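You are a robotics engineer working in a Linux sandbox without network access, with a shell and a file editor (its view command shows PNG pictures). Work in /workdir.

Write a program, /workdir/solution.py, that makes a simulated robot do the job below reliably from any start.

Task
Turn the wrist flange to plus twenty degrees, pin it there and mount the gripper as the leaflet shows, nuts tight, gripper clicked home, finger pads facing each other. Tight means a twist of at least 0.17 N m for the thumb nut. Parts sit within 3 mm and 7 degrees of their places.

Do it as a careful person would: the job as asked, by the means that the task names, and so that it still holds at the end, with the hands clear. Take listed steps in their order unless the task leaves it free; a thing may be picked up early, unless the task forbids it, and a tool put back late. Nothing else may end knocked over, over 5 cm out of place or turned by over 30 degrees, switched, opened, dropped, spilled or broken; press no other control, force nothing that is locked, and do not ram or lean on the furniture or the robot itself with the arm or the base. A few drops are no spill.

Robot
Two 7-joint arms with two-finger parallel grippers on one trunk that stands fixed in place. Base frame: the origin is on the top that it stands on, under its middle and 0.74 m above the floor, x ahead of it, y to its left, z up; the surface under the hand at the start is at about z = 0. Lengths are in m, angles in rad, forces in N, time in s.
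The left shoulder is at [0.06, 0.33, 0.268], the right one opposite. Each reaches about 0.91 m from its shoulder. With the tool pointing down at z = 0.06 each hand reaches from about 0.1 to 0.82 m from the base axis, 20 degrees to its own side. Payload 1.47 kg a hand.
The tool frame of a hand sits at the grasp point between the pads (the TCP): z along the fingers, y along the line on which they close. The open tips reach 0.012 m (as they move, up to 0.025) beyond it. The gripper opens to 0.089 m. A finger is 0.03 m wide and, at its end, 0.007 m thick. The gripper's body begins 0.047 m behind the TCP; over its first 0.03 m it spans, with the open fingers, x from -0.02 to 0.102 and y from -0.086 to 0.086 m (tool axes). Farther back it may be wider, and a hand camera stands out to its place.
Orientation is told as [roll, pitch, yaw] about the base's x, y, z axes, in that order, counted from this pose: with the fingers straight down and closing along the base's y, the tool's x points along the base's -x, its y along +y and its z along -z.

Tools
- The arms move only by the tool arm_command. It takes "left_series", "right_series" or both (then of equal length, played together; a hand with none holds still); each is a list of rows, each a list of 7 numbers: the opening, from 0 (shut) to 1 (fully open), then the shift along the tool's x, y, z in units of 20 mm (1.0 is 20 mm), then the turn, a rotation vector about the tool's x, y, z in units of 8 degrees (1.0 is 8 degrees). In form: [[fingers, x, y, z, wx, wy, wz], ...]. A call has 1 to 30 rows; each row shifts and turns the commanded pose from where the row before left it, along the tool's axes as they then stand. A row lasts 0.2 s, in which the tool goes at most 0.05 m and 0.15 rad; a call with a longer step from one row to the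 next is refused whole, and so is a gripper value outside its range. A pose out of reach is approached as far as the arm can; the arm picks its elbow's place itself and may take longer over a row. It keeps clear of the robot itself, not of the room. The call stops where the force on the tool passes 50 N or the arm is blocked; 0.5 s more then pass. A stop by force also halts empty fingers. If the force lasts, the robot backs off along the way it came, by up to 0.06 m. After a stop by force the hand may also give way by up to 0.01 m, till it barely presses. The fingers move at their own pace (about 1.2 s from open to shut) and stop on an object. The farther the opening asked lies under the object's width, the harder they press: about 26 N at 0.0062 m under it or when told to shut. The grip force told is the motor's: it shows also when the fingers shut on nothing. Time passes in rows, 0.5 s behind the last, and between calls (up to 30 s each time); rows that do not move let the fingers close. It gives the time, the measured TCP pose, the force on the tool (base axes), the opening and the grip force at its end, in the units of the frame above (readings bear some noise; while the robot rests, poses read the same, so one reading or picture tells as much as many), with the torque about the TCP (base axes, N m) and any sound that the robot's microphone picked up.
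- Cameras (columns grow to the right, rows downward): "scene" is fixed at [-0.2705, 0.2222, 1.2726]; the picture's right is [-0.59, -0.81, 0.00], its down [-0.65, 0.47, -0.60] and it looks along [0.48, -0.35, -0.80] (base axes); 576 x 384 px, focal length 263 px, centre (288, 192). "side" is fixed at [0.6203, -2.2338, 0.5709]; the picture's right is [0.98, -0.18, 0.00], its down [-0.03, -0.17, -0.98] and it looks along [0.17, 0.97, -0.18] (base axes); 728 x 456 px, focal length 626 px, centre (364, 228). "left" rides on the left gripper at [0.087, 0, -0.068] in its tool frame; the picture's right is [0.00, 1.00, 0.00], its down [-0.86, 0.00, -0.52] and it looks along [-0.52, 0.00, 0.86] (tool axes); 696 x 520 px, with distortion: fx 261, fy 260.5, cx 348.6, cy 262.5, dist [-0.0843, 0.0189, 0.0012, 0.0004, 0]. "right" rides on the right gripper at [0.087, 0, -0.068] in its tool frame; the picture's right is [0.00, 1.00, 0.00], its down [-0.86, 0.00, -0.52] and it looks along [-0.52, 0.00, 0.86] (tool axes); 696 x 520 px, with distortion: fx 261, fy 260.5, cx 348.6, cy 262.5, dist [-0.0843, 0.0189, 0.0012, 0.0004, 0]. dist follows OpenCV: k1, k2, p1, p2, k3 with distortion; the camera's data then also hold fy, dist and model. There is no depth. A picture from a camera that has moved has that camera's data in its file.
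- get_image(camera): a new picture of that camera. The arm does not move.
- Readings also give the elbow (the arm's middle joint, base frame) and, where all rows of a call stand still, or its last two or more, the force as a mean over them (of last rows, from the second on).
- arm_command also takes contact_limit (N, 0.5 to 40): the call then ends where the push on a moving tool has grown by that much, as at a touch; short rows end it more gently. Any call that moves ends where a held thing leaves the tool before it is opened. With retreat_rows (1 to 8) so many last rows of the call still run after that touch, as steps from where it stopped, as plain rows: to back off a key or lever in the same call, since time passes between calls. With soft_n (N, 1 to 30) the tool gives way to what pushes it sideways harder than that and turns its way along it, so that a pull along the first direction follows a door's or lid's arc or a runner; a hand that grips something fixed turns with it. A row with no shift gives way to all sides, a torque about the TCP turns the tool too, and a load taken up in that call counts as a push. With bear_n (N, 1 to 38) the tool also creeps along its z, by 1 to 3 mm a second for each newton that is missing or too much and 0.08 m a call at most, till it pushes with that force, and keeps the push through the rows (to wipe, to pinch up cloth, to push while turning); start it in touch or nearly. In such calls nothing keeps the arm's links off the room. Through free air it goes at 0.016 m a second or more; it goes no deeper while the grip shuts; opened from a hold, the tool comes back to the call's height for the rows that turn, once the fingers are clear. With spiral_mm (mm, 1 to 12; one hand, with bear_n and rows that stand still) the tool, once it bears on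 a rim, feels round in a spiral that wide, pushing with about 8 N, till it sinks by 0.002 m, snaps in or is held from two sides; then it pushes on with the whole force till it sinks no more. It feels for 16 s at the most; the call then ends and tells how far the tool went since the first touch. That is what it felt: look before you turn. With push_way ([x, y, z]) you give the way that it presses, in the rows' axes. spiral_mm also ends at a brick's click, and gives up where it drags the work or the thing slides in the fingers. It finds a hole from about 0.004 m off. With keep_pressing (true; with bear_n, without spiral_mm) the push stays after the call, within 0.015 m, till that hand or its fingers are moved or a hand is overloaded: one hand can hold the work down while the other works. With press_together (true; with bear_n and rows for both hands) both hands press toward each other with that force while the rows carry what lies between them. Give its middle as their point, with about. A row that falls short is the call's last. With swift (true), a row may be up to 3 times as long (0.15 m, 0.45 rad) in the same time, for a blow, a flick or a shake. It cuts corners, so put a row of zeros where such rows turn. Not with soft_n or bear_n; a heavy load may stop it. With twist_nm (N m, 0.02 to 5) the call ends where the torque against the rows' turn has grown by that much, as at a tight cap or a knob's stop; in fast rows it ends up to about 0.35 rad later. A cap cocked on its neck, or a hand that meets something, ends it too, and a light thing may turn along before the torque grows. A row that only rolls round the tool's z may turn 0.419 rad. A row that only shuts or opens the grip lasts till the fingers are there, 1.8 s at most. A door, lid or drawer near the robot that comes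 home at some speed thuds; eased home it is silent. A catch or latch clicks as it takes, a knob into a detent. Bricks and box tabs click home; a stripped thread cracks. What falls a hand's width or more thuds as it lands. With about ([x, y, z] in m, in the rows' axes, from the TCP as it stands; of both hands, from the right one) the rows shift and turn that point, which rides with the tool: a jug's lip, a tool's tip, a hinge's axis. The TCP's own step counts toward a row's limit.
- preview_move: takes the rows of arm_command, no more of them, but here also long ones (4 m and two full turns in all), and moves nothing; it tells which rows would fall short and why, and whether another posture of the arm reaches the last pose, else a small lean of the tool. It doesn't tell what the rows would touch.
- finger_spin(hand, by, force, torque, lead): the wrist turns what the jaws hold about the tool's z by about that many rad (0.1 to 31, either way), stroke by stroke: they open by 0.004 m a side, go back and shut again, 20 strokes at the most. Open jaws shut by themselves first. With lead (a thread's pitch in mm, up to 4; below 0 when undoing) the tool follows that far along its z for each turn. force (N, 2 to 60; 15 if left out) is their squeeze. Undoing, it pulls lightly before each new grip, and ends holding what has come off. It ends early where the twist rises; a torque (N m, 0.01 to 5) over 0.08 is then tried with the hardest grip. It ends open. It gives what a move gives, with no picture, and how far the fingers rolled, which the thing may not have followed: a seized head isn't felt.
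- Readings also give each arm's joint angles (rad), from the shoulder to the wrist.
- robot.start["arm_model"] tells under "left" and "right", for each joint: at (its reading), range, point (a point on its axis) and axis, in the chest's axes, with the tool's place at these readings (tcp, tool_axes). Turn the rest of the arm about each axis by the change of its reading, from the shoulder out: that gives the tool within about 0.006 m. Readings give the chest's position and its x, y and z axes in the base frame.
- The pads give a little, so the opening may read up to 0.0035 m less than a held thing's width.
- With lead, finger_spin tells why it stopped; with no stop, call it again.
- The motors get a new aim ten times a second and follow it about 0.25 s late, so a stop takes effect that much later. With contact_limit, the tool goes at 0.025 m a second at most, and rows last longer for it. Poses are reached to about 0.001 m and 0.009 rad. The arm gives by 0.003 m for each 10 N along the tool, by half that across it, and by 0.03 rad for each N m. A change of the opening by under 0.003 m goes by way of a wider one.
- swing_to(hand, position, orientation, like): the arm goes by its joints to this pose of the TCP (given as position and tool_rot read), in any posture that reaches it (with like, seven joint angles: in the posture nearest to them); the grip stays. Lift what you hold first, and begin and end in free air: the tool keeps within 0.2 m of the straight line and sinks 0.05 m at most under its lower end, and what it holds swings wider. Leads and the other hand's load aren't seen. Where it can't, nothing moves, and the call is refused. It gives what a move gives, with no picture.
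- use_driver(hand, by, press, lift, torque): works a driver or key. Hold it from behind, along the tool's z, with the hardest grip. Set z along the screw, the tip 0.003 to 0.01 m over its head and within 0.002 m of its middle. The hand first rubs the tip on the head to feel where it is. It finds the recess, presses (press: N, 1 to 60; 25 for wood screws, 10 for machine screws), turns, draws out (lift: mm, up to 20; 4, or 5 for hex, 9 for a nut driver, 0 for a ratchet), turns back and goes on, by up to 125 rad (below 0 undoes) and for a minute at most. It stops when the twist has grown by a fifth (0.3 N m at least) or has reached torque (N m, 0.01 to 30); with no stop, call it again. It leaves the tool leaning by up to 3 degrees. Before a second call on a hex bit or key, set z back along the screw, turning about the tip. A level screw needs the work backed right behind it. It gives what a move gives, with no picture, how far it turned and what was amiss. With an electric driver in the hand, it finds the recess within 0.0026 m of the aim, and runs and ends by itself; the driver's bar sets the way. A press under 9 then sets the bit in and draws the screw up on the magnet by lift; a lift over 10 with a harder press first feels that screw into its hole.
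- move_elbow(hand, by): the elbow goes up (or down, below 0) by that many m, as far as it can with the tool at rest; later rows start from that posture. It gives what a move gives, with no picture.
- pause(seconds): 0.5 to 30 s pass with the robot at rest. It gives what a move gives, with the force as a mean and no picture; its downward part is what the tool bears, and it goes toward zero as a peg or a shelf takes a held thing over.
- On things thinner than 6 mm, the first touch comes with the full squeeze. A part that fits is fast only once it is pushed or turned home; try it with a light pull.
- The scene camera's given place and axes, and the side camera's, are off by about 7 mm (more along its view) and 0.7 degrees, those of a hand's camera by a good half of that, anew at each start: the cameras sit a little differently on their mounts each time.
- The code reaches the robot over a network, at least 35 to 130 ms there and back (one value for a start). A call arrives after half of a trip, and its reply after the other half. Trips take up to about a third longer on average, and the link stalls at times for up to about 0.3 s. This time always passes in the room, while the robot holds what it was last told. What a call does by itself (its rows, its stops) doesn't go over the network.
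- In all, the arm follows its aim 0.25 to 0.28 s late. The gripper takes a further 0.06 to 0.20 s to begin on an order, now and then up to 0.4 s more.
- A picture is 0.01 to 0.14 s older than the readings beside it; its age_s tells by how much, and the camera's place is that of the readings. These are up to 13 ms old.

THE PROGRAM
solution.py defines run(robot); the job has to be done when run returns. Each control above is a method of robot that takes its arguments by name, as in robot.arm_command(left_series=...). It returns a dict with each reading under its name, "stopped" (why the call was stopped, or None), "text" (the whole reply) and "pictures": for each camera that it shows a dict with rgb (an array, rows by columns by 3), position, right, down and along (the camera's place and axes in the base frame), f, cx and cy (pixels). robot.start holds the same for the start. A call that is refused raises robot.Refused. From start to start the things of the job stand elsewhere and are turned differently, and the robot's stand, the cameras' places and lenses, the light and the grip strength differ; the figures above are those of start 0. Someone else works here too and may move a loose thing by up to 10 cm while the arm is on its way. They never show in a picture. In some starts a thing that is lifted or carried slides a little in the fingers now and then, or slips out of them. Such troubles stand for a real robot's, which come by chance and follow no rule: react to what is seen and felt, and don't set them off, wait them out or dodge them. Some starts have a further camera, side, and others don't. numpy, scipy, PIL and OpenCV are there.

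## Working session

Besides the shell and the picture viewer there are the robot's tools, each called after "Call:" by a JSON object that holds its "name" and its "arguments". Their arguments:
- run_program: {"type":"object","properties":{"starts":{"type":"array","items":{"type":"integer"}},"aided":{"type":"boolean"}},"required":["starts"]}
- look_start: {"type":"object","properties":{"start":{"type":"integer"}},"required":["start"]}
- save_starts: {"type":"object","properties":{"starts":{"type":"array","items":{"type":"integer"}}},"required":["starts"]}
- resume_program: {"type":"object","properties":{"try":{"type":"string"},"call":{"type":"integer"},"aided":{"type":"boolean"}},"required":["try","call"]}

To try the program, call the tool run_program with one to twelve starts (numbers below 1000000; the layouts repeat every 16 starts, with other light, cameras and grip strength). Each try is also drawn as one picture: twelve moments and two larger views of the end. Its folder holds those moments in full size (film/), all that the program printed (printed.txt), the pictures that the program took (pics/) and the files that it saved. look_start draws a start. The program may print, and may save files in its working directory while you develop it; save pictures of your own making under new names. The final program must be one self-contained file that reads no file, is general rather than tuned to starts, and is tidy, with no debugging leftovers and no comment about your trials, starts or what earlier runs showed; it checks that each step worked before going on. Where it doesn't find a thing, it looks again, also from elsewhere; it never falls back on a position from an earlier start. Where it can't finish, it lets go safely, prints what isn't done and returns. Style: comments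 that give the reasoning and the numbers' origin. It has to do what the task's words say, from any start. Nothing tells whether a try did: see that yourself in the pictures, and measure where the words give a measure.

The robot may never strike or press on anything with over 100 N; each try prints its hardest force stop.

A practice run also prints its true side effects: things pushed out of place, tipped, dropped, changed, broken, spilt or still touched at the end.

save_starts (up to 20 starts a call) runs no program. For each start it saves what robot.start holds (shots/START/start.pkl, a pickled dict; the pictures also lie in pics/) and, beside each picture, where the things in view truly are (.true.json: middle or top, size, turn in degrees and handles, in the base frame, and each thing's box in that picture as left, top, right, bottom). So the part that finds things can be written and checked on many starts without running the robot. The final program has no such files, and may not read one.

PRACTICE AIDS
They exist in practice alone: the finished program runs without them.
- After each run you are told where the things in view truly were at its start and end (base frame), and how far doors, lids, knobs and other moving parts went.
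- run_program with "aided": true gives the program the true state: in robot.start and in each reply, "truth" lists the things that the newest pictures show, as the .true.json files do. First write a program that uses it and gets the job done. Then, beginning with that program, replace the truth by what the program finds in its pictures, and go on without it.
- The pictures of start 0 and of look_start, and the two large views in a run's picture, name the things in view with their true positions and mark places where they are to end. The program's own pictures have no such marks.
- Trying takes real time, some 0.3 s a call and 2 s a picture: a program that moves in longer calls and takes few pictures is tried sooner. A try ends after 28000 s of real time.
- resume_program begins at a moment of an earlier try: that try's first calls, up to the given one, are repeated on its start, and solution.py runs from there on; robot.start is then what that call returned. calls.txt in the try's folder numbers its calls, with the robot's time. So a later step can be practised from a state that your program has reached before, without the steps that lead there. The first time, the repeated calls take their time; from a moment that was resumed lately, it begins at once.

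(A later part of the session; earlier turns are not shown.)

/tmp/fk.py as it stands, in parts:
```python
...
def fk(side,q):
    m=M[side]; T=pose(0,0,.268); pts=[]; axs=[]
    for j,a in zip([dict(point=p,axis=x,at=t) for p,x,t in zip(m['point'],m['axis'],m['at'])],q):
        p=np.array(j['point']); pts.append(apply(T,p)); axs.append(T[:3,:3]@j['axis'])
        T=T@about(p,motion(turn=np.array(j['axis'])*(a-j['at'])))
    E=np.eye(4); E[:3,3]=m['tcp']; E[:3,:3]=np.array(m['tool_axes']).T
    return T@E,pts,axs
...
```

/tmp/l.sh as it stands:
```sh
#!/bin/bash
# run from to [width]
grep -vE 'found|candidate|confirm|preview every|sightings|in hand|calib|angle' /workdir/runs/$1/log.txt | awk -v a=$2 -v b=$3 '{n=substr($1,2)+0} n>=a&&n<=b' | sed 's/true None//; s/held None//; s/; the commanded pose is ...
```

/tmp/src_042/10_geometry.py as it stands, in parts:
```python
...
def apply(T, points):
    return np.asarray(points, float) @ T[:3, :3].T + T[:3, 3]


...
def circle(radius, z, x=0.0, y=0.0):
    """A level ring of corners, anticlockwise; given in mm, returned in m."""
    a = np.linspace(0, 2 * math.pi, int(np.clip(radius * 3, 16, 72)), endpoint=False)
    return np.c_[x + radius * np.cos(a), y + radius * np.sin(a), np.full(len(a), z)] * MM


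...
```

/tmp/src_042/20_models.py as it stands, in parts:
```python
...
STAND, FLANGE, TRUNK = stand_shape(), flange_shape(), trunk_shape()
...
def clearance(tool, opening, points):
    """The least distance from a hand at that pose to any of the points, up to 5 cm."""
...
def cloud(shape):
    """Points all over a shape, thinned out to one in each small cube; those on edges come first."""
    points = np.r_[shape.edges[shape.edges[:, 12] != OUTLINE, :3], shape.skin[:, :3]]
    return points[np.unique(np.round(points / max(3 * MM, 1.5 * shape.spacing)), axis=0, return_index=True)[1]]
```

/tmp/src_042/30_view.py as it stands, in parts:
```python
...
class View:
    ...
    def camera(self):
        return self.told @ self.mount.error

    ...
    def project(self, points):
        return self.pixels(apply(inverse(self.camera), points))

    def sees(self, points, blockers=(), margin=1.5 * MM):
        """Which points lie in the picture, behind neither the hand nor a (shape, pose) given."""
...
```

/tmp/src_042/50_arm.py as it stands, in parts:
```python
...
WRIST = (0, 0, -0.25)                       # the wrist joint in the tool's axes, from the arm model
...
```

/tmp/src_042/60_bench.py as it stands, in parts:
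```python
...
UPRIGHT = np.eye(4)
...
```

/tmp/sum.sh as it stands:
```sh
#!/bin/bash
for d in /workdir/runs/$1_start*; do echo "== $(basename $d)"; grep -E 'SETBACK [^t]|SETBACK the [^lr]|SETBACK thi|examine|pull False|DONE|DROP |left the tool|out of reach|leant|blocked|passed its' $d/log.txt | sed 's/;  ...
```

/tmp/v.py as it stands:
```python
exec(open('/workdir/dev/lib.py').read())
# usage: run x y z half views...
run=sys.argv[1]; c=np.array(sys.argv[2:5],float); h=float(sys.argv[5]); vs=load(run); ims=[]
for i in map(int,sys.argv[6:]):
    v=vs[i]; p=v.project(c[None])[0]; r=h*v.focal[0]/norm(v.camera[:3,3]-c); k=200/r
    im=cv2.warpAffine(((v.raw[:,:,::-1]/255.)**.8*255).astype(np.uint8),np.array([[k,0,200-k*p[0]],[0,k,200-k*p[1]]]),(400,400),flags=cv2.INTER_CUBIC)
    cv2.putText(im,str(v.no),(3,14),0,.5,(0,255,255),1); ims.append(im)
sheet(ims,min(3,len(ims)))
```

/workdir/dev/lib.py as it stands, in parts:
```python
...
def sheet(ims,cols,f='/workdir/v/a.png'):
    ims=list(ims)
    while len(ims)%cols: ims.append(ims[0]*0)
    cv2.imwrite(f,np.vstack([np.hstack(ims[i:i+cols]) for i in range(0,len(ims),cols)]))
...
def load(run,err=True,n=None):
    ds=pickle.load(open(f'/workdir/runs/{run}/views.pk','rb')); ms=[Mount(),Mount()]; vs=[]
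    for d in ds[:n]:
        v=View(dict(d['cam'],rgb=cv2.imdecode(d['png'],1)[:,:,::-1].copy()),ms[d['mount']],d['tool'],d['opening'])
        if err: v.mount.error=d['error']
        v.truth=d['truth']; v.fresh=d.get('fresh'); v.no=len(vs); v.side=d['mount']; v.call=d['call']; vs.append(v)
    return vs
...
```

Call:
{"name": "run_program", "arguments": {"starts": [1601,1604,1608,1610,1611,1612,1614,1615,1605,1603], "aided": true}}

```text
start 1601: the program ran to its end; ended at 950 s after 359 calls; force stops 1, the hardest at 50 N; side effects: none; picture: runs/043_start1601/film.png
truly, at the start (base frame, m): index pin middle [0.342, -0.041, 0.024], turned -143.0 degrees; dowel middle [0.266, 0.218, 0.033], turned -96.0 degrees; adapter plate middle [0.37, 0.225, 0.011], turned 168.0 degrees; gripper finger middle [0.34, -0.254, 0.024], turned -37.0 degrees; gripper finger middle [0.099, -0.058, 0.024], turned 134.0 degrees; thumb nut middle [0.359, -0.132, 0.01], turned 79.0 degrees; thumb nut middle [0.099, 0.015, 0.01], turned 83.0 degrees; air gripper middle [0.233, -0.079, 0.03], turned -99.0 degrees; leaflet middle [0.546, 0.019, 0.133], turned -90.0 degrees; wrist flange middle [0.227, 0.06, 0.102], turned to -0.0 degrees (shut -45.0, open 45.0); pin block middle [0.268, 0.238, 0.015], turned -96.0 degrees
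truly, at the end (base frame, m): index pin middle [0.177, 0.041, 0.109], turned -176.0 degrees; adapter plate middle [0.302, 0.293, 0.024], turned -173.0 degrees; gripper finger middle [0.34, -0.254, 0.024], turned -37.0 degrees; gripper finger middle [0.099, -0.058, 0.024], turned 134.0 degrees; thumb nut middle [0.359, -0.132, 0.01], turned 79.0 degrees; thumb nut middle [0.099, 0.015, 0.01], turned 83.0 degrees; air gripper middle [0.233, -0.079, 0.03], turned -99.0 degrees
truly, parts that move: wrist flange turns from -45 (shut) to 45 (open) degrees: -0 at the start, -0.4 to 19.7 on the way, 19.7 at the end
Setback: induced.
Setback: things have moved round the adapter plate.
Setback: induced.
Setback: the fingers did not close on the adapter plate.
Setback: the adapter plate had to be pushed to where it can be gripped.
Setback: the adapter plate had to be pushed to where it can be gripped.
Setback: the adapter plate had to be pushed to where it can be gripped.
Setback: the left arm did not get through (stopped in row 24 (left hand): the force on the tool changed by as much as was asked; the commanded pose now lies on the row's line, as far along as the tool got).
Setback: the adapter plate had to be pushed to where it can be gripped.
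Setback: the adapter plate had to be pushed to where it can be gripped.
Not done: fit the adapter plate; fit the first thumb nut; fit the second thumb nut; fit the air gripper; fit the first gripper finger; fit the second gripper finger; make sure that the gripper is clicked home.

start 1604: the program ran to its end; ended at 500 s after 264 calls; force stops 0; side effects: wrist pin on the floor; picture: runs/043_start1604/film.png
truly, at the start (base frame, m): index pin middle [0.367, 0.164, 0.024], turned 81.0 degrees; adapter plate middle [0.282, 0.2, 0.011], turned 2.0 degrees; gripper finger middle [0.255, -0.08, 0.024], turned -32.0 degrees; gripper finger middle [0.283, -0.154, 0.024], turned -170.0 degrees; thumb nut middle [0.066, 0.173, 0.01], turned 36.0 degrees; thumb nut middle [0.315, -0.064, 0.01], turned -176.0 degrees; air gripper middle [0.377, 0.026, 0.03], turned 29.0 degrees; leaflet middle [0.538, 0.015, 0.133], turned -89.0 degrees; wrist flange middle [0.227, 0.01, 0.102], turned to -0.0 degrees (shut -45.0, open 45.0); pin block middle [0.1, 0.071, 0.015], turned -124.0 degrees
truly, at the end (base frame, m): dowel middle [0.089, 0.054, 0.033], turned -124.0 degrees; adapter plate middle [0.282, 0.2, 0.011], turned 2.0 degrees; gripper finger middle [0.255, -0.08, 0.024], turned -32.0 degrees; gripper finger middle [0.283, -0.154, 0.024], turned -170.0 degrees; thumb nut middle [0.066, 0.173, 0.01], turned 36.0 degrees; thumb nut middle [0.315, -0.064, 0.01], turned -176.0 degrees; air gripper middle [0.377, 0.026, 0.03], turned 29.0 degrees
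truly, parts that move: wrist flange turns from -45 (shut) to 45 (open) degrees: -0 at the start, -0 to 20.4 on the way, 20.4 at the end
Setback: induced.
Setback: the index pin was not found.
Setback: the index pin was not found.
Setback: the index pin was not found.
Setback: the index pin was not found.
Setback: the index pin was not found.
Setback: the index pin was not found.
Setback: the index pin was not found.
Setback: the index pin was not found.
Not done: fit the index pin; fit the dowel; fit the adapter plate; fit the first thumb nut; fit the second thumb nut; fit the air gripper; fit the first gripper finger; fit the second gripper finger; make sure that the gripper is clicked home.

start 1608: the program ran to its end; ended at 1744 s after 583 calls; force stops 0; side effects: none; picture: runs/043_start1608/film.png
truly, at the start (base frame, m): index pin middle [0.326, -0.014, 0.024], turned -152.0 degrees; dowel middle [0.151, 0.167, 0.033], turned -70.0 degrees; adapter plate middle [0.296, 0.238, 0.011], turned -8.0 degrees; gripper finger middle [0.205, -0.293, 0.024], turned 165.0 degrees; gripper finger middle [0.258, -0.205, 0.024], turned 59.0 degrees; thumb nut middle [0.348, -0.064, 0.01], turned -92.0 degrees; thumb nut middle [0.12, 0.017, 0.01], turned -120.0 degrees; air gripper middle [0.018, -0.16, 0.03], turned 55.0 degrees; wrist flange middle [0.227, 0.01, 0.102], turned to -0.0 degrees (shut -45.0, open 45.0); leaflet middle [0.543, 0.103, 0.133], turned -90.0 degrees; pin block middle [0.145, 0.186, 0.015], turned -70.0 degrees
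truly, at the end (base frame, m): index pin middle [0.178, -0.01, 0.109], turned -107.0 degrees; dowel middle [0.243, 0.015, 0.11], turned -116.0 degrees; adapter plate middle [0.23, 0.01, 0.12], turned -70.0 degrees; gripper finger middle [0.205, -0.293, 0.024], turned 165.0 degrees; gripper finger middle [0.258, -0.205, 0.024], turned 59.0 degrees; thumb nut middle [0.242, -0.021, 0.13], turned -49.0 degrees; thumb nut middle [0.218, 0.041, 0.13], turned 6.0 degrees; air gripper middle [-0.09, -0.198, 0.019], turned -109.0 degrees
truly, parts that move: wrist flange turns from -45 (shut) to 45 (open) degrees: -0 at the start, -0 to 20.7 on the way, 20.7 at the end
Setback: induced.
Setback: induced.
Setback: the thumb nut had to be pushed to where it can be gripped.
Setback: induced.
Setback: the air gripper was not found.
Setback: the air gripper was not found.
Setback: the air gripper was not found.
Setback: the air gripper was not found.
Setback: the air gripper was not found.
Setback: the air gripper was not found.
Setback: the air gripper was not found.
Setback: the air gripper was not found.
Not done: fit the air gripper; fit the first gripper finger; fit the second gripper finger; make sure that the gripper is clicked home.

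start 1610: the program ran to its end; ended at 1216 s after 434 calls; force stops 0; side effects: none; picture: runs/043_start1610/film.png
truly, at the start (base frame, m): index pin middle [0.471, 0.174, 0.024], turned -70.0 degrees; adapter plate middle [0.315, 0.173, 0.011], turned 77.0 degrees; gripper finger middle [0.29, -0.406, 0.024], turned -64.0 degrees; gripper finger middle [0.368, -0.122, 0.024], turned 10.0 degrees; thumb nut middle [0.391, 0.075, 0.01], turned -23.0 degrees; air gripper middle [0.446, 0.045, 0.03], turned -174.0 degrees; wrist flange middle [0.277, 0.01, 0.102], turned to -0.0 degrees (shut -45.0, open 45.0); leaflet middle [0.612, 0.125, 0.133], turned -91.0 degrees; pin block middle [0.125, 0.112, 0.015], turned -91.0 degrees
truly, at the end (base frame, m): adapter plate middle [0.28, 0.01, 0.12], turned -71.0 degrees; gripper finger middle [0.266, 0.005, 0.195], turned -71.0 degrees; gripper finger middle [0.295, 0.015, 0.195], turned 110.0 degrees; air gripper middle [0.28, 0.01, 0.151], turned 109.0 degrees
truly, parts that move: wrist flange turns from -45 (shut) to 45 (open) degrees: -0 at the start, -0.3 to 20.9 on the way, 19.6 at the end
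Setback: induced.
Setback: induced.
Setback: the thumb nut had to be set down for another grip.
Setback: induced.
The gripper is mounted.

start 1611: the program ran to its end; ended at 1899 s after 693 calls; force stops 0; side effects: none; picture: runs/043_start1611/film.png
truly, at the start (base frame, m): index pin middle [0.36, 0.186, 0.024], turned 161.0 degrees; dowel middle [0.22, 0.039, 0.033], turned -66.0 degrees; adapter plate middle [0.311, 0.091, 0.011], turned 73.0 degrees; gripper finger middle [0.264, -0.422, 0.024], turned -140.0 degrees; gripper finger middle [0.122, -0.031, 0.024], turned 44.0 degrees; thumb nut middle [0.405, -0.066, 0.01], turned -66.0 degrees; thumb nut middle [0.311, -0.422, 0.01], turned -118.0 degrees; air gripper middle [0.289, -0.275, 0.03], turned -124.0 degrees; wrist flange middle [0.227, -0.09, 0.102], turned to -0.0 degrees (shut -45.0, open 45.0); leaflet middle [0.545, -0.1, 0.133], turned -89.0 degrees; pin block middle [0.211, 0.057, 0.015], turned -66.0 degrees
truly, at the end (base frame, m): index pin middle [0.177, -0.109, 0.109], turned 123.0 degrees; dowel middle [0.243, -0.086, 0.11], turned 161.0 degrees; adapter plate middle [0.23, -0.091, 0.12], turned -70.0 degrees; gripper finger middle [0.215, -0.096, 0.195], turned -70.0 degrees; gripper finger middle [0.244, -0.085, 0.195], turned 110.0 degrees; thumb nut middle [0.241, -0.121, 0.13], turned 60.0 degrees; thumb nut middle [0.219, -0.059, 0.13], turned 168.0 degrees; air gripper middle [0.23, -0.091, 0.151], turned -70.0 degrees
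truly, parts that move: wrist flange turns from -45 (shut) to 45 (open) degrees: -0 at the start, -0 to 20.6 on the way, 19.7 at the end
Setback: induced.
Setback: induced.
Setback: induced.
Setback: the right arm did not get through (stopped in row 11 (right hand): the held thing left the tool; the commanded pose is now the measured one).
Setback: the thumb nut had to be set down for another grip.
Setback: the right arm did not get through (stopped in row 22 (right hand): the held thing left the tool; the commanded pose is now the measured one).
Setback: the gripper finger did not come away.
Setback: things have moved round the gripper finger.
Setback: things have moved round the gripper finger.
Setback: the hand did not get down to the gripper finger.
Setback: the right arm did not get through (out of reach).
Setback: the gripper finger had to be set down for another grip.
The gripper is mounted.

start 1612: the program ran to its end; ended at 1304 s after 488 calls; force stops 0; side effects: none; picture: runs/043_start1612/film.png
truly, at the start (base frame, m): dowel middle [0.286, 0.131, 0.033], turned -63.0 degrees; adapter plate middle [0.171, 0.3, 0.011], turned -87.0 degrees; gripper finger middle [0.236, -0.155, 0.024], turned 107.0 degrees; gripper finger middle [0.17, -0.297, 0.024], turned -129.0 degrees; thumb nut middle [0.227, -0.357, 0.01], turned 108.0 degrees; thumb nut middle [0.306, -0.26, 0.01], turned -68.0 degrees; air gripper middle [0.419, -0.133, 0.03], turned 101.0 degrees; wrist flange middle [0.277, 0.01, 0.102], turned to -0.0 degrees (shut -45.0, open 45.0); leaflet middle [0.576, 0.097, 0.133], turned -93.0 degrees; pin block middle [0.277, 0.149, 0.015], turned -63.0 degrees
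truly, at the end (base frame, m): index pin middle [0.227, -0.009, 0.109], turned 47.0 degrees; adapter plate middle [0.28, 0.009, 0.12], turned -70.0 degrees; gripper finger middle [0.265, 0.004, 0.195], turned -72.0 degrees; gripper finger middle [0.295, 0.015, 0.195], turned 110.0 degrees; thumb nut middle [0.269, 0.041, 0.13], turned -160.0 degrees; thumb nut middle [0.291, -0.021, 0.13], turned -9.0 degrees; air gripper middle [0.28, 0.009, 0.151], turned 110.0 degrees
truly, parts that move: wrist flange turns from -45 (shut) to 45 (open) degrees: -0 at the start, -0.2 to 20.9 on the way, 20 at the end
Setback: induced.
Setback: the index pin has moved.
Setback: induced.
Setback: the adapter plate did not come away.
Setback: the adapter plate had to be set down for another grip.
Setback: induced.
The gripper is mounted.

start 1614: the program ran to its end; ended at 1419 s after 517 calls; force stops 0; side effects: none; picture: runs/043_start1614/film.png
truly, at the start (base frame, m): index pin middle [0.081, 0.066, 0.024], turned 106.0 degrees; dowel middle [0.228, 0.11, 0.033], turned -91.0 degrees; adapter plate middle [0.244, 0.234, 0.011], turned 38.0 degrees; gripper finger middle [0.34, -0.189, 0.024], turned 99.0 degrees; gripper finger middle [0.331, -0.115, 0.024], turned 147.0 degrees; thumb nut middle [0.33, -0.024, 0.01], turned 92.0 degrees; thumb nut middle [0.265, -0.351, 0.01], turned -68.0 degrees; air gripper middle [0.314, -0.276, 0.03], turned 45.0 degrees; leaflet middle [0.528, 0.018, 0.133], turned -92.0 degrees; wrist flange middle [0.227, -0.04, 0.102], turned to -0.0 degrees (shut -45.0, open 45.0); pin block middle [0.229, 0.13, 0.015], turned -91.0 degrees
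truly, at the end (base frame, m): index pin middle [0.177, -0.059, 0.109], turned 97.0 degrees; adapter plate middle [0.23, -0.041, 0.12], turned -70.0 degrees; gripper finger middle [0.215, -0.046, 0.195], turned -69.0 degrees; gripper finger middle [0.245, -0.035, 0.195], turned 110.0 degrees; thumb nut middle [0.218, -0.009, 0.13], turned 116.0 degrees; thumb nut middle [0.242, -0.071, 0.13], turned -6.0 degrees; air gripper middle [0.23, -0.041, 0.151], turned -69.0 degrees
truly, parts that move: wrist flange turns from -45 (shut) to 45 (open) degrees: -0 at the start, -0 to 20.6 on the way, 20.5 at the end
Setback: induced.
Setback: the fingers did not close on the dowel.
Setback: induced.
Setback: induced.
Setback: the gripper finger had to be set down for another grip.
Setback: the gripper finger had to be set down for another grip.
The gripper is mounted.

start 1615: the program ran to its end; ended at 536 s after 271 calls; force stops 0; side effects: none; picture: runs/043_start1615/film.png
truly, at the start (base frame, m): index pin middle [0.243, 0.003, 0.024], turned -77.0 degrees; dowel middle [0.297, 0.257, 0.033], turned -93.0 degrees; adapter plate middle [0.416, 0.148, 0.011], turned 90.0 degrees; gripper finger middle [0.356, 0.139, 0.024], turned -67.0 degrees; gripper finger middle [0.298, -0.098, 0.024], turned 100.0 degrees; thumb nut middle [0.238, -0.193, 0.01], turned -149.0 degrees; thumb nut middle [0.133, -0.145, 0.01], turned 154.0 degrees; air gripper middle [0.399, 0.037, 0.03], turned 175.0 degrees; wrist flange middle [0.277, 0.11, 0.102], turned to -0.0 degrees (shut -45.0, open 45.0); leaflet middle [0.566, 0.209, 0.133], turned -91.0 degrees; pin block middle [0.298, 0.277, 0.015], turned -93.0 degrees
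truly, at the end (base frame, m): index pin middle [0.223, -0.088, 0.024], turned 135.0 degrees; dowel middle [0.297, 0.257, 0.033], turned -93.0 degrees; adapter plate middle [0.416, 0.148, 0.011], turned 90.0 degrees; gripper finger middle [0.356, 0.139, 0.024], turned -67.0 degrees; gripper finger middle [0.298, -0.098, 0.024], turned 100.0 degrees; thumb nut middle [0.238, -0.193, 0.01], turned -149.0 degrees; thumb nut middle [0.133, -0.145, 0.01], turned 154.0 degrees; air gripper middle [0.399, 0.037, 0.03], turned 175.0 degrees
truly, parts that move: wrist flange turns from -45 (shut) to 45 (open) degrees: -0 at the start, -0 to 19.7 on the way, 19.6 at the end
Setback: induced.
Setback: the index pin was not found.
Setback: the index pin was not found.
Setback: the index pin was not found.
Setback: the index pin was not found.
Setback: the index pin was not found.
Setback: the index pin was not found.
Setback: the index pin was not found.
Setback: the index pin was not found.
Not done: fit the index pin; fit the dowel; fit the adapter plate; fit the first thumb nut; fit the second thumb nut; fit the air gripper; fit the first gripper finger; fit the second gripper finger; make sure that the gripper is clicked home.

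start 1605: the program ran to its end; ended at 505 s after 264 calls; force stops 0; side effects: none; picture: runs/043_start1605/film.png
truly, at the start (base frame, m): index pin middle [0.368, 0.178, 0.024], turned 86.0 degrees; dowel middle [0.271, 0.183, 0.033], turned -96.0 degrees; adapter plate middle [0.34, 0.317, 0.011], turned 94.0 degrees; gripper finger middle [0.27, -0.199, 0.024], turned 169.0 degrees; gripper finger middle [0.402, -0.113, 0.024], turned 164.0 degrees; thumb nut middle [0.083, 0.063, 0.01], turned 11.0 degrees; thumb nut middle [0.12, 0.11, 0.01], turned 159.0 degrees; air gripper middle [0.362, 0.059, 0.03], turned -61.0 degrees; wrist flange middle [0.227, 0.06, 0.102], turned to -0.0 degrees (shut -45.0, open 45.0); leaflet middle [0.546, 0.096, 0.133], turned -92.0 degrees; pin block middle [0.274, 0.203, 0.015], turned -96.0 degrees
truly, at the end (base frame, m): adapter plate middle [0.229, 0.06, 0.12], turned -70.0 degrees; gripper finger middle [0.27, -0.199, 0.024], turned 169.0 degrees; gripper finger middle [0.402, -0.113, 0.024], turned 164.0 degrees; thumb nut middle [0.098, 0.071, 0.013], turned -70.0 degrees; thumb nut middle [0.153, 0.086, 0.01], turned 157.0 degrees; air gripper middle [0.362, 0.059, 0.03], turned -61.0 degrees; wrist flange middle [0.227, 0.059, 0.102], turned to 20.0 degrees (shut -45.0, open 45.0); pin block middle [0.274, 0.203, 0.015], turned -96.0 degrees
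truly, parts that move: wrist flange turns from -45 (shut) to 45 (open) degrees: -0 at the start, -0 to 20.5 on the way, 20 at the end
Setback: induced.
Setback: the dowel had to be set down for another grip.
Setback: the left arm did not get through (stopped in row 30 (left hand): the held thing left the tool; the commanded pose is now the measured one).
Setback: the left arm did not get through (out of reach).
Setback: the left arm did not get through (out of reach).
Setback: the left arm did not get through (out of reach).
Setback: the left arm did not get through (out of reach).
Setback: the left arm did not get through (out of reach).
Setback: the left arm did not get through (out of reach).
Setback: the left arm did not get through (out of reach).
Setback: the left arm did not get through (out of reach).
Setback: the left arm did not get through (out of reach).
Setback: the left arm did not get through (out of reach).
Setback: the left arm did not get through (out of reach).
Setback: the left arm did not get through (out of reach).
Setback: the left arm did not get through (out of reach).
Setback: the left arm did not get through (out of reach).
Setback: the left arm did not get through (out of reach).
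Setback: the left arm did not get through (out of reach).
Setback: the left arm did not get through (out of reach).
Not done: fit the first thumb nut; fit the second thumb nut; fit the air gripper; fit the first gripper finger; fit the second gripper finger; make sure that the gripper is clicked home; take the hands clear.

start 1603: the program ran to its end; ended at 1239 s after 420 calls; force stops 0; side effects: none; picture: runs/043_start1603/film.png
truly, at the start (base frame, m): index pin middle [0.135, 0.218, 0.024], turned -48.0 degrees; dowel middle [0.306, 0.167, 0.033], turned -105.0 degrees; adapter plate middle [0.086, 0.082, 0.011], turned -74.0 degrees; gripper finger middle [0.168, -0.237, 0.024], turned 173.0 degrees; gripper finger middle [0.391, -0.201, 0.024], turned 167.0 degrees; thumb nut middle [0.325, -0.056, 0.01], turned 167.0 degrees; thumb nut middle [0.118, -0.209, 0.01], turned -132.0 degrees; air gripper middle [0.252, -0.225, 0.03], turned -173.0 degrees; leaflet middle [0.531, 0.144, 0.133], turned -99.0 degrees; wrist flange middle [0.227, 0.01, 0.102], turned to -0.0 degrees (shut -45.0, open 45.0); pin block middle [0.311, 0.186, 0.015], turned -105.0 degrees
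truly, at the end (base frame, m): index pin middle [0.177, -0.009, 0.109], turned -113.0 degrees; dowel middle [0.243, 0.015, 0.11], turned -131.0 degrees; adapter plate middle [0.23, 0.01, 0.12], turned -70.0 degrees; gripper finger middle [0.215, 0.004, 0.195], turned -69.0 degrees; gripper finger middle [0.245, 0.015, 0.195], turned 111.0 degrees; thumb nut middle [0.241, -0.021, 0.13], turned -123.0 degrees; thumb nut middle [0.219, 0.041, 0.13], turned 67.0 degrees; air gripper middle [0.23, 0.01, 0.151], turned -69.0 degrees
truly, parts that move: wrist flange turns from -45 (shut) to 45 (open) degrees: -0 at the start, -0 to 20.6 on the way, 20.2 at the end
Setback: induced.
Setback: induced.
Setback: induced.
The gripper is mounted.
```

```bash
cd /workdir; /tmp/l.sh 043_start1605 195 232 260 | head -30; echo; /tmp/l.sh 043_start1601 130 360 220 | head -60
```

```text
[197 418s v49] inspect adapter plate [-0.69 0.08 0.79] -1.06 0.88 true [-0.5 -0.3 0.3] y-1 t0
[197 418s v49] plan thumb nut 44 left 3.11 twist -2.22 0.02 lean 0.08 0.08 open 36.5 1.0 True
[208 438s v51] gripped 27.9 24.8 24.5 [ 0.6 -0.3 -0.7] [-0.5 -0.14 -0.3 ] [ 1.38 -0.39 -0.1 3.1 -0.1 0.43 -2.15]
[210 440s v51] preview left hand would fall short: row 4, 5 (row 4: the arm would meet the robot's body; short by 0.186 m and 0.925 rad; another posture of the arm reaches the last po
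[211 440s v51] preview left hand would fall short: row 3, 4, 5, 6 (row 3: the arm would meet the robot's body; short by 0.144 m and 0.995 rad; another posture of the arm reaches the l
[213 447s v51] > heard: thud | stopped in row 30 (left hand): the held thing left the tool
[213 447s v51] SETBACK the left arm did not get through (stopped in row 30 (left hand): the held thing left the tool) [ 1.9 0.02 0.62 2.69 -0.73 1.53 -2.33]
[214 450s v51] LOST [([0.098, 0.071, 0.013], -70.0, 90, -0.004), ([0.153, 0.086, 0.01], 157.0, 180, 0.0)]
[216 455s v51] > left hand out of reach, : row 8 (row 8: the arm would meet the robot's body; short by 0.003 m and 0.035 rad)
[217 456s v51] > left hand out of reach, : row 2 (row 2: the arm would meet the robot's body; short by 0.009 m and 0.122 rad)
[218 457s v51] > left hand out of reach, : row 2 (row 2: the arm would meet the robot's body; short by 0.012 m and 0.122 rad)
[219 458s v51] > left hand out of reach, : row 2 (row 2: the arm would meet the robot's body; short by 0.009 m and 0.122 rad)
[220 459s v51] > left hand out of reach, : row 2 (row 2: the arm would meet the robot's body; short by 0.003 m and 0.14 rad)
[220 459s v51] SETBACK the left arm did not get through (out of reach) [ 1.68 -0.52 0.38 2.45 -0.29 2.07 -2.56]
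[221 460s v51] > left hand out of reach, : row 2 (row 2: the arm would meet the robot's body; short by 0.004 m and 0.122 rad)
[222 461s v51] > left hand out of reach, : row 2 (row 2: the arm would meet the robot's body; short by 0.009 m and 0.122 rad)
[223 462s v51] > left hand out of reach, : row 2 (row 2: the arm would meet the robot's body; short by 0.013 m and 0.122 rad)
[224 463s v51] > left hand out of reach, : row 2 (row 2: the arm would meet the robot's body; short by 0.009 m and 0.122 rad)
[225 464s v51] > left hand out of reach, : row 2 (row 2: the arm would meet the robot's body; short by 0.003 m and 0.14 rad)
[225 464s v51] SETBACK the left arm did not get through (out of reach) [ 1.68 -0.52 0.38 2.45 -0.29 2.07 -2.56]
[226 465s v51] > left hand out of reach, : row 2 (row 2: the arm would meet the robot's body; short by 0.004 m and 0.122 rad)
[227 466s v51] > left hand out of reach, : row 2 (row 2: the arm would meet the robot's body; short by 0.009 m and 0.122 rad)
[228 467s v51] > left hand out of reach, : row 2 (row 2: the arm would meet the robot's body; short by 0.011 m and 0.122 rad)
[229 468s v51] > left hand out of reach, : row 2 (row 2: the arm would meet the robot's body; short by 0.009 m and 0.122 rad)
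[230 469s v51] > left hand out of reach, : row 2 (row 2: the arm would meet the robot's body; short by 0.003 m and 0.14 rad)
[230 469s v51] SETBACK the left arm did not get through (out of reach) [ 1.68 -0.52 0.38 2.45 -0.29 2.07 -2.56]
[231 470s v51] > left hand out of reach, : row 2 (row 2: the arm would meet the robot's body; short by 0.004 m and 0.122 rad)
[232 471s v51] > left hand out of reach, : row 2 (row 2: the arm would meet the robot's body; short by 0.009 m and 0.122 rad)

[133 263s v38] gripped 27.9 7.6 8.0 [ 0.7 -0.4 -0.5] [-0.26 0.49 0.43] [-0.75 -0.18 0.66 2.92 0.31 0.38 -0.17]
[137 272s v38] gap dowel [ 0.22 0.25 16.65] [ 0.6 -0.8 -0.4] [] true [-0.2 0.4 17.2] y0 t179 held [-0.4 0.2 0.4] y0 t179
[138 276s v38] gap dowel [ 0.22 -0.35 -0.25] [-0.4 -0.5 0.6] [] true [-0.2 -0.6 0.1] y0 t179 held [-0.4 -0.2 0.3] y0 t179
[145 289s v40] inspect dowel [-0.3 -0.18 0.65] -0.0 0.8 true [-0.2 -0.6 0.1] y0 t180
[147 296s v40] plan adapter plate 6 right 5.74 twist 1.87 -2.39 lean 0.08 0.08 open 60.0 0.29 True
[151 307s v41] SETBACK things have moved round the adapter plate [ 0.64 0.74 0.63 1.34 -0.43 1.2 -1.64]
[170 358s v49] plan adapter plate 6 right 5.84 twist -1.27 0.75 lean 0.08 0.08 open 60.0 0.29 True
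[180 374s v51] gripped 27.6 47.9 48.0 [ 0.1 -0.1 0.2] [ 0.2 -0.05 0.58] [ 0.7 0.88 0.49 1.44 -0.47 0.94 1.53]
[183 382s v51] DROP adapter plate [349.76 185.35 116.05]
[185 385s v51] SETBACK induced [0.29 0.47 0.62 2.15 1.92 0.61 1.03]
[186 387s v51] LOST [([0.294, 0.304, 0.011], 156.0, 158, -0.008)]
[221 476s v66] examine adapter plate [0.52, 0.82, 0.84, 0.27, 0.27, 0.33, 0.34, 0.34, 0.68] [295.87 308.35 20.28] [ 0. -0.38 -0.92] true [-0.2 -0.7 0.4] y0 t158
[232 509s v69] examine pin block [0.75] [267.41 238.35 0. ] [0. 0. 1.] true [ 0.6 -1.4 0. ] y0 t0
[232 509s v69] plan adapter plate 40 left 14.93 twist 0.18 -1.65 lean 15.0 75.0 open 83.38 2.94 False
[242 528s v71] > stopped in row 1 (left hand): the force on the tool passed its limit at 50 N (the readings are from after the stop)
[242 528s v71] gripped 3.7 29.6 48.0 [1.8 1.7 3.2] [ 7.27 -0.73 9.78] [-0.07 -0.09 0.18 2.76 0.07 0.73 0.15]
[242 528s v71] SETBACK the fingers did not close on the adapter plate [-0.07 -0.09 0.18 2.76 0.07 0.73 0.15]
[272 610s v82] examine adapter plate [0.31, 0.38, 0.38, 0.28, 0.31, 0.72, 0.73] [294.32 308.28 24. ] [ 0. -1. 0.] true [-0.1 -0.8 0. ] y1 t90
[272 610s v82] nudge adapter plate left [-0.15 0.04 -0.99] [ 36.96 -15.31]
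[277 651s v82] nudged [-37.45 14. -2.15] [-0.1 -0.5 0.6]
[288 672s v85] examine adapter plate [0.3, 0.37, 0.37, 0.3, 0.3, 0.71, 0.72] [294.5 308.54 24. ] [ 0. -1. 0.] true [-0.3 -1.1 0. ] y1 t90
[288 672s v85] SETBACK the adapter plate had to be pushed to where it can be gripped [-0.6 -0.79 0.9 2.97 0.79 0.91 1.34]
[289 679s v85] nudge adapter plate left [-0.19 0.01 -0.98] [ 36.96 -15.31]
[293 710s v85] nudged [-27.94 10.39 -2.34] [ 0.3 -0.4 0.4]
[304 731s v88] examine adapter plate [0.31, 0.41, 0.41, 0.32, 0.33, 0.74, 0.75] [299.04 306.53 24. ] [ 0. -1. 0.] true [ 0.3 -1.2 0. ] y-0 t90
[304 731s v88] SETBACK the adapter plate had to be pushed to where it can be gripped [-0.55 -0.71 0.84 2.96 0.72 0.84 1.4 ]
[305 738s v88] nudge adapter plate left [-0.17 -0.01 -0.98] [ 36.96 -15.31]
[309 769s v88] nudged [-36.24 13.55 -2.44] [-0.3 0.7 0.7]
[320 790s v91] examine adapter plate [0.33, 0.39, 0.39, 0.32, 0.34, 0.71, 0.72] [298.89 306.28 24. ] [ 0. -1. 0.] true [ 0.4 -0.9 0. ] y-0 t90
[320 790s v91] SETBACK the adapter plate had to be pushed to where it can be gripped [-0.57 -0.74 0.86 2.96 0.74 0.87 1.38]
[321 796s v91] nudge adapter plate left [-0.07 -0.06 -1. ] [ 36.96 -15.31]
[324 824s v91] SETBACK the left arm did not get through (stopped in row 24 (left hand): the force on the tool changed by as much as was asked; the commanded pose now lies on the row's line, as far along as the tool got) 
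[326 828s v91] nudge adapter plate left [-0.19 -0.11 -0.98] [ 36.96 -15.31]
[330 860s v91] nudged [-0.25 0.04 -1.36] [ 0.3 1.7 -0.2]
[341 882s v94] examine adapter plate [0.25, 0.33, 0.33, 0.32, 0.33, 0.73, 0.71] [308.29 291.96 24. ] [0. 1. 0.] true [-0.5 -1.5 0. ] y180 t90
[341 882s v94] SETBACK the adapter plate had to be pushed to where it can be gripped [-0.44 -0.47 0.69 2.87 0.47 0.7 1.56]
[342 889s v94] nudge adapter plate left [ 0.04 -0.01 -1. ] [-28.28 28.28]
[346 918s v94] nudged [-0.25 1.18 -1.32] [-0.5 -0.4 -0.4]
[357 940s v97] examine adapter plate [0.3, 0.35, 0.35, 0.34, 0.34, 0.72, 0.73, 0.28, 0.28] [300.54 304.35 24. ] [ 0. -1. 0.] true [ 0.1 -0.9 0. ] y-0 t90
[357 940s v97] SETBACK the adapter plate had to be pushed to where it can be gripped [-0.55 -0.73 0.78 2.99 0.69 0.85 1.42]
[359 950s v97] DONE False [] 7
[359 950s v97] real 1408.26 cpu 266.87
```

```bash
cd /workdir; cat > /tmp/x.py <<'E'
__name__='x'
exec(open('/tmp/fk.py').read())
for q in ([1.9,.02,.62,2.69,-.73,1.53,-2.33],[1.68,-.52,.38,2.45,-.29,2.07,-2.56]):
  T,pts,axs=fk('left',q); print(T[:3],np.array(pts)[[3,5]],apply(T,WRIST),apply(T,(.087,0,-.068)),clearance(T,0,cloud(TRUNK)))
E
python3 /tmp/x.py; sed -n 213,222p runs/043_start1605/calls.txt; grep -n "^\[21[5-7] " runs/043_start1605/log.txt | cut -c1-400; python3 /tmp/v.py 043_start1601 0.295 0.30 0.02 0.11 65 70 71 80 81 82
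```

```text
[[ 0.307  0.242  0.92   0.037]
 [ 0.856 -0.494 -0.155  0.116]
 [ 0.417  0.835 -0.359  0.126]] [[ 0.015  0.294  0.56 ]
 [-0.161  0.171  0.282]] [-0.193  0.154  0.216] [0.001 0.201 0.187] 0.04999999944120645
[[-0.397  0.649  0.649  0.072]
 [ 0.844 -0.021  0.537  0.197]
 [ 0.362  0.76  -0.539  0.301]] [[ 0.052  0.435  0.547]
 [-0.087  0.117  0.489]] [-0.091  0.063  0.436] [-0.007  0.234  0.369] 0.0
213 446.9 s arm_command
214 449.5 s pause
215 451.1 s arm_command
216 454.7 s arm_command
217 455.8 s arm_command
218 456.8 s arm_command
219 457.8 s arm_command
220 458.8 s arm_command
221 459.9 s arm_command
222 460.9 s arm_command
136:[216 455s v51]    > arm_command left hand out of reach, approached as far as the arm can: row 8 (row 8: the arm would meet the robot's body; short by 0.003 m and 0.035 rad)
137:[217 456s v51]    > arm_command left hand out of reach, approached as far as the arm can: row 2 (row 2: the arm would meet the robot's body; short by 0.009 m and 0.122 rad)
```

View /workdir/v/a.png

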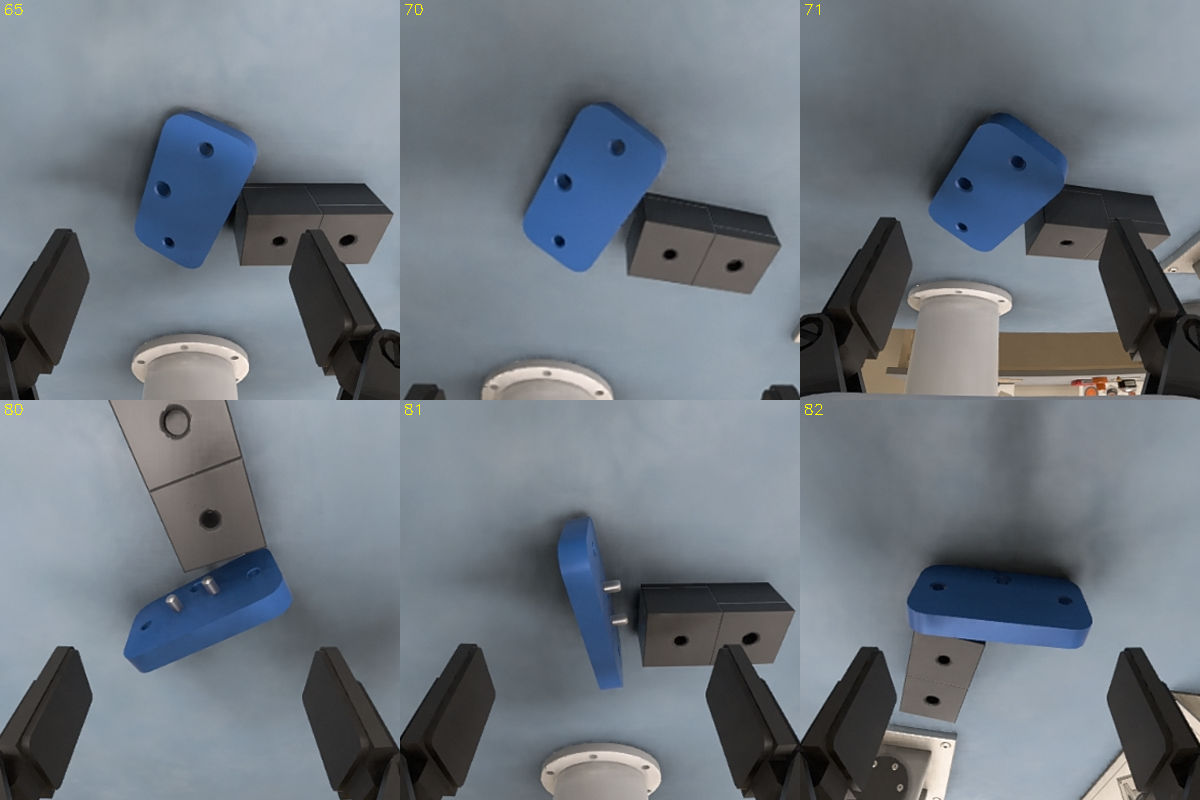

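```bash
cd /workdir; grep -n "DROP air\|LOST\|sightings air gripper 0" runs/043_start1608/log.txt | cut -c1-200 | head -8; cat > /tmp/x.py <<'E'
exec(open('/workdir/dev/lib.py').read())
vs=load('043_start1608'); c=np.array([-.09,-.198,.019])
ok=[v for v in vs[-24:] if v.sees(c[None],[(TRUNK,UPRIGHT)])[0]]
print([(v.no,v.camera[:3,3].round(2).tolist()) for v in ok])
ims=[]
for v in ok[-2:]:
    im=v.raw[:,:,::-1].copy(); cv2.circle(im,tuple(v.project(c[None])[0].astype(int).tolist()),30,(0,255,0),1); ims.append(im)
sheet(ims,2)
E
python3 /tmp/x.py
```

```text
51:[93 177s v25] LOST [([0.115, 0.133, 0.004], -98.0, 90, 0.0)]
111:[185 370s v46] LOST [([0.436, -0.057, 0.011], 0.0, 58, -0.005), ([0.12, 0.017, 0.01], -120.0, 0, 0.0)]
190:[337 1153s v70] DROP air gripper [ -12.53 -162.6    85.78]
192:[340 1158s v70] LOST [([-0.09, -0.198, 0.019], -109.0, 90, 0.0)]
196:[358 1190s v78] sightings air gripper 0.0 [(0.71, array([ -94., -229.,   19.])), (0.5, array([ -82., -178.,   19.]))]
209:[390 1254s v90] sightings air gripper 0.0 [(0.39, array([ -94., -229.,   19.]))]
223:[419 1327s v102] sightings air gripper 0.0 [(0.31, array([ -70., -230.,   19.])), (0.24, array([ -94., -229.,   19.]))]
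241:[451 1401s v114] sightings air gripper 0.0 [(0.1, array([ -94., -228.,   19.])), (-0.29, array([ -72., -230.,   19.]))]
[(139, [0.66, -0.16, 0.41]), (140, [0.67, -0.42, 0.41]), (142, [0.43, -0.22, 0.37]), (143, [0.42, -0.02, 0.37]), (144, [0.19, -0.04, 0.37]), (147, [0.42, 0.42, 0.37]), (148, [0.43, 0.22, 0.37]), (149, [0.42, 0.02, 0.37]), (151, [0.68, -0.14, 0.41]), (152, [0.69, -0.4, 0.41]), (153, [0.44, -0.4, 0.37]), (154, [0.45, -0.2, 0.37]), (155, [0.45, 0.0, 0.37]), (156, [0.22, -0.02, 0.37]), (159, [0.44, 0.44, 0.37]), (160, [0.45, 0.24, 0.37]), (161, [0.45, 0.04, 0.37])]
```

View /workdir/v/a.png

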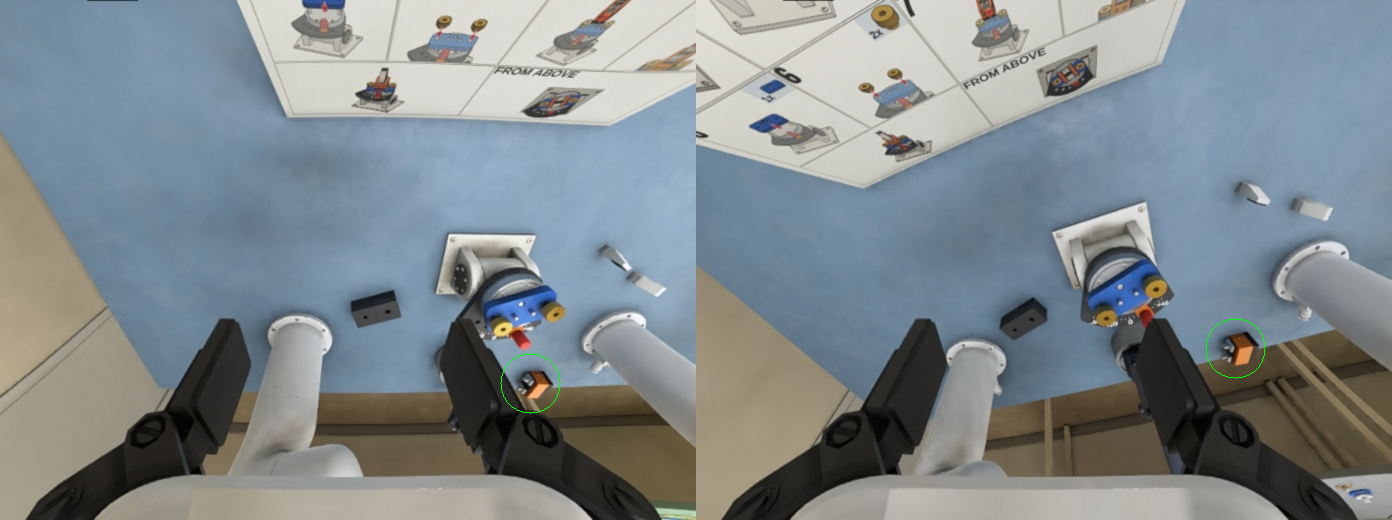

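```bash
cd /workdir; sed -n 196,208p runs/043_start1608/log.txt | cut -c1-200; echo; /tmp/l.sh 043_start1611 430 660 200 | grep -v "gap\|gripped" | head -40; /tmp/sum.sh 043 200 | grep -E "leant|blocked|passed its" | head
```

```text
[358 1190s v78] sightings air gripper 0.0 [(0.71, array([ -94., -229.,   19.])), (0.5, array([ -82., -178.,   19.]))]
[360 1212s v78] preview right hand would fall short: row 7, 8, 9 (row 7: the arm would meet the robot's body; short by 0.024 m and 0.035 rad; another posture of the arm reaches the las
[361 1212s v78] preview right hand would fall short: row 7, 8, 9 (row 7: the arm would meet the robot's body; short by 0.023 m and 0.087 rad; another posture of the arm reaches the las
[362 1212s v78] preview right hand would fall short: row 7, 8, 9 (row 7: the arm would meet the robot's body; short by 0.025 m and 0.14 rad; another posture of the arm reaches the last
[362 1212s v78] examine air gripper [0, 0, 0] [0. 0. 0.] [0. 0. 1.] true [ -90.  -198.   -10.8] y71 t90
[363 1212s v78] preview right hand would fall short: row 7, 8, 9 (row 7: the arm would meet the robot's body; short by 0.021 m and 0.035 rad; another posture of the arm reaches the las
[364 1212s v78] preview right hand would fall short: row 7, 8, 9 (row 7: the arm would meet the robot's body; short by 0.02 m and 0.07 rad; another posture of the arm reaches the last 
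[365 1212s v78] preview right hand would fall short: row 7, 8, 9 (row 7: the arm would meet the robot's body; short by 0.022 m and 0.122 rad; another posture of the arm reaches the las
[365 1212s v78] examine air gripper [0, 0, 0] [0. 0. 0.] [0. 0. 1.] true [ -90.  -198.   -10.8] y71 t90
[365 1212s v78] SETBACK the air gripper was not found [-0.26 -0.18 -0.7   1.97 -0.12  1.31  0.1 ]
[390 1254s v90] confirm pin block [ 0.16 -0.03] -0.04 0.9 1 true [-0.1  0.2  0. ] y-0 t0
[390 1254s v90] confirm gripper finger [0.1  0.06] 0.41 0.79 1 true [-1.1  0.1 -0.3] y1 t0
[390 1254s v90] confirm gripper finger [ 0.02 -0.15] 0.36 0.77 5 true [-1.1  0.2 -0.3] y-4 t0

[430 1251s v107] inspect thumb nut [0.63 0.04 0.8 ] -0.0 0.81 true [ 0.9 0.4 -0.7] y0 t0
[430 1251s v107] plan air gripper 40 right 1.76 twist 0.75 0.98 lean 0.08 0.08 open 66.0 0.24 True
[447 1282s v109] > the right tool went since the first touch: [-0.0003, -0.0008, -0.0075] | heard: snap | stopped in row 3 (right hand): it sank and bears again, or is held from two sides
[449 1283s v109] pull True -0.0
[457 1293s v111] inspect air gripper [-0.27 -0.66 1.01] -0.54 0.8 true [-0. -0.7 0. ] y-1 t0
[457 1293s v111] plan gripper finger 8 right 1.79 twist -0.47 -0.63 lean 0.08 0.08 open 30.0 0.31 True
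[469 1314s v113] > heard: thud | stopped in row 22 (right hand): the held thing left the tool
[469 1314s v113] SETBACK the right arm did not get through (stopped in row 22 (right hand): the held thing left the tool) [ 0.64 -0.77 0.09 2.66 0.06 1.24 0.54]
[470 1316s v113] LOST [([0.292, -0.23, 0.024], -97.0, 0, 0.0), ([0.122, -0.031, 0.024], 44.0, 0, 0.0)]
[498 1378s v124] examine gripper finger [0.8, 0.36, 0.37, 0.34, 0.33, 0.31] [ 290.69 -230.48 0. ] [0. 0. 1.] true [ 0.3 0.6 -0.3] y-1 t0
[498 1378s v124] plan gripper finger 14 right 1.93 twist -0.52 -0.63 lean 0.08 0.08 open 30.0 0.31 True
[514 1416s v126] > the right tool went since the first touch: [-0.0012, 0.0009, 0.0001] | stopped in row 3 (right hand): it sank and bears again, or is held from two sides
[520 1426s v128] inspect gripper finger [-0.39 -0.44 0.21] -0.64 0.86 true [-0.1 -0. -0.4] y-1 t0
[522 1450s v128] plan gripper finger 19 left 13.58 twist -1.26 -1.99 lean 45.0 45.0 open 34.42 4.72 False
[532 1468s v130] > stopped in row 3 (left hand): the held thing left the tool
[532 1468s v130] SETBACK the gripper finger did not come away [ 0.04 0.05 1.03 2.8 1.78 0.63 -2.71]
[533 1470s v130] plan gripper finger 19 left 13.63 twist -0.88 -1.78 lean 45.0 45.0 open 42.02 4.22 False
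[536 1490s v131] SETBACK things have moved round the gripper finger [ 0.57 -0.87 0.62 2.98 1.53 0.9 -1.75]
[563 1540s v142] examine gripper finger [0.82, 0.42, 0.43, 0.4, 0.42] [120.09 -46.89 0. ] [0. 0. 1.] true [ 0.3 0.1 -0.3] y-1 t0
[566 1574s v142] plan gripper finger 3 left 16.45 twist -1.04 -2.04 lean 52.5 52.5 open 33.85 2.44 False [0.22 0.61]
[570 1582s v143] SETBACK things have moved round the gripper finger [ 0.59 -0.83 0.36 3.05 1.47 0.99 -1.99]
[588 1613s v151] plan gripper finger 6 right 17.71 twist -0.07 -1.2 lean 45.0 45.0 open 33.85 2.13 False [0.16 0.47]
[595 1654s v153] SETBACK the hand did not get down to the gripper finger [ 1. 0.47 0.32 2.06 -0.05 1.42 0.16]
[631 1720s v168] examine pin block [0.82] [211.64 56.33 0. ] [0. 0. 1.] true [0.4 0.7 0. ] y0 t0
[633 1744s v168] plan gripper finger 22 right 10.64 twist 2.2 -0.39 lean 30.0 30.0 open 30.0 1.1 True
[640 1759s v170] > right hand out of reach, : row 1 (row 1: the arm would meet the robot's body; short by 0.006 m and 0.017 rad)
[640 1759s v170] SETBACK the right arm did not get through (out of reach) [ 2.16 -1.06 -0.9 3.16 -1.52 0.97 -1.56]
[643 1794s v170] plan gripper finger 3 left 17.18 twist -0.59 -1.84 lean 52.5 52.5 open 39.71 2.59 False
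[242 528s v71]    > arm_command stopped in row 1 (left hand): the force on the tool passed its limit at 50 N (the readings are from after the stop)
[258 526s v70]    > arm_command the left upper arm leant on something, up to 21 N
```

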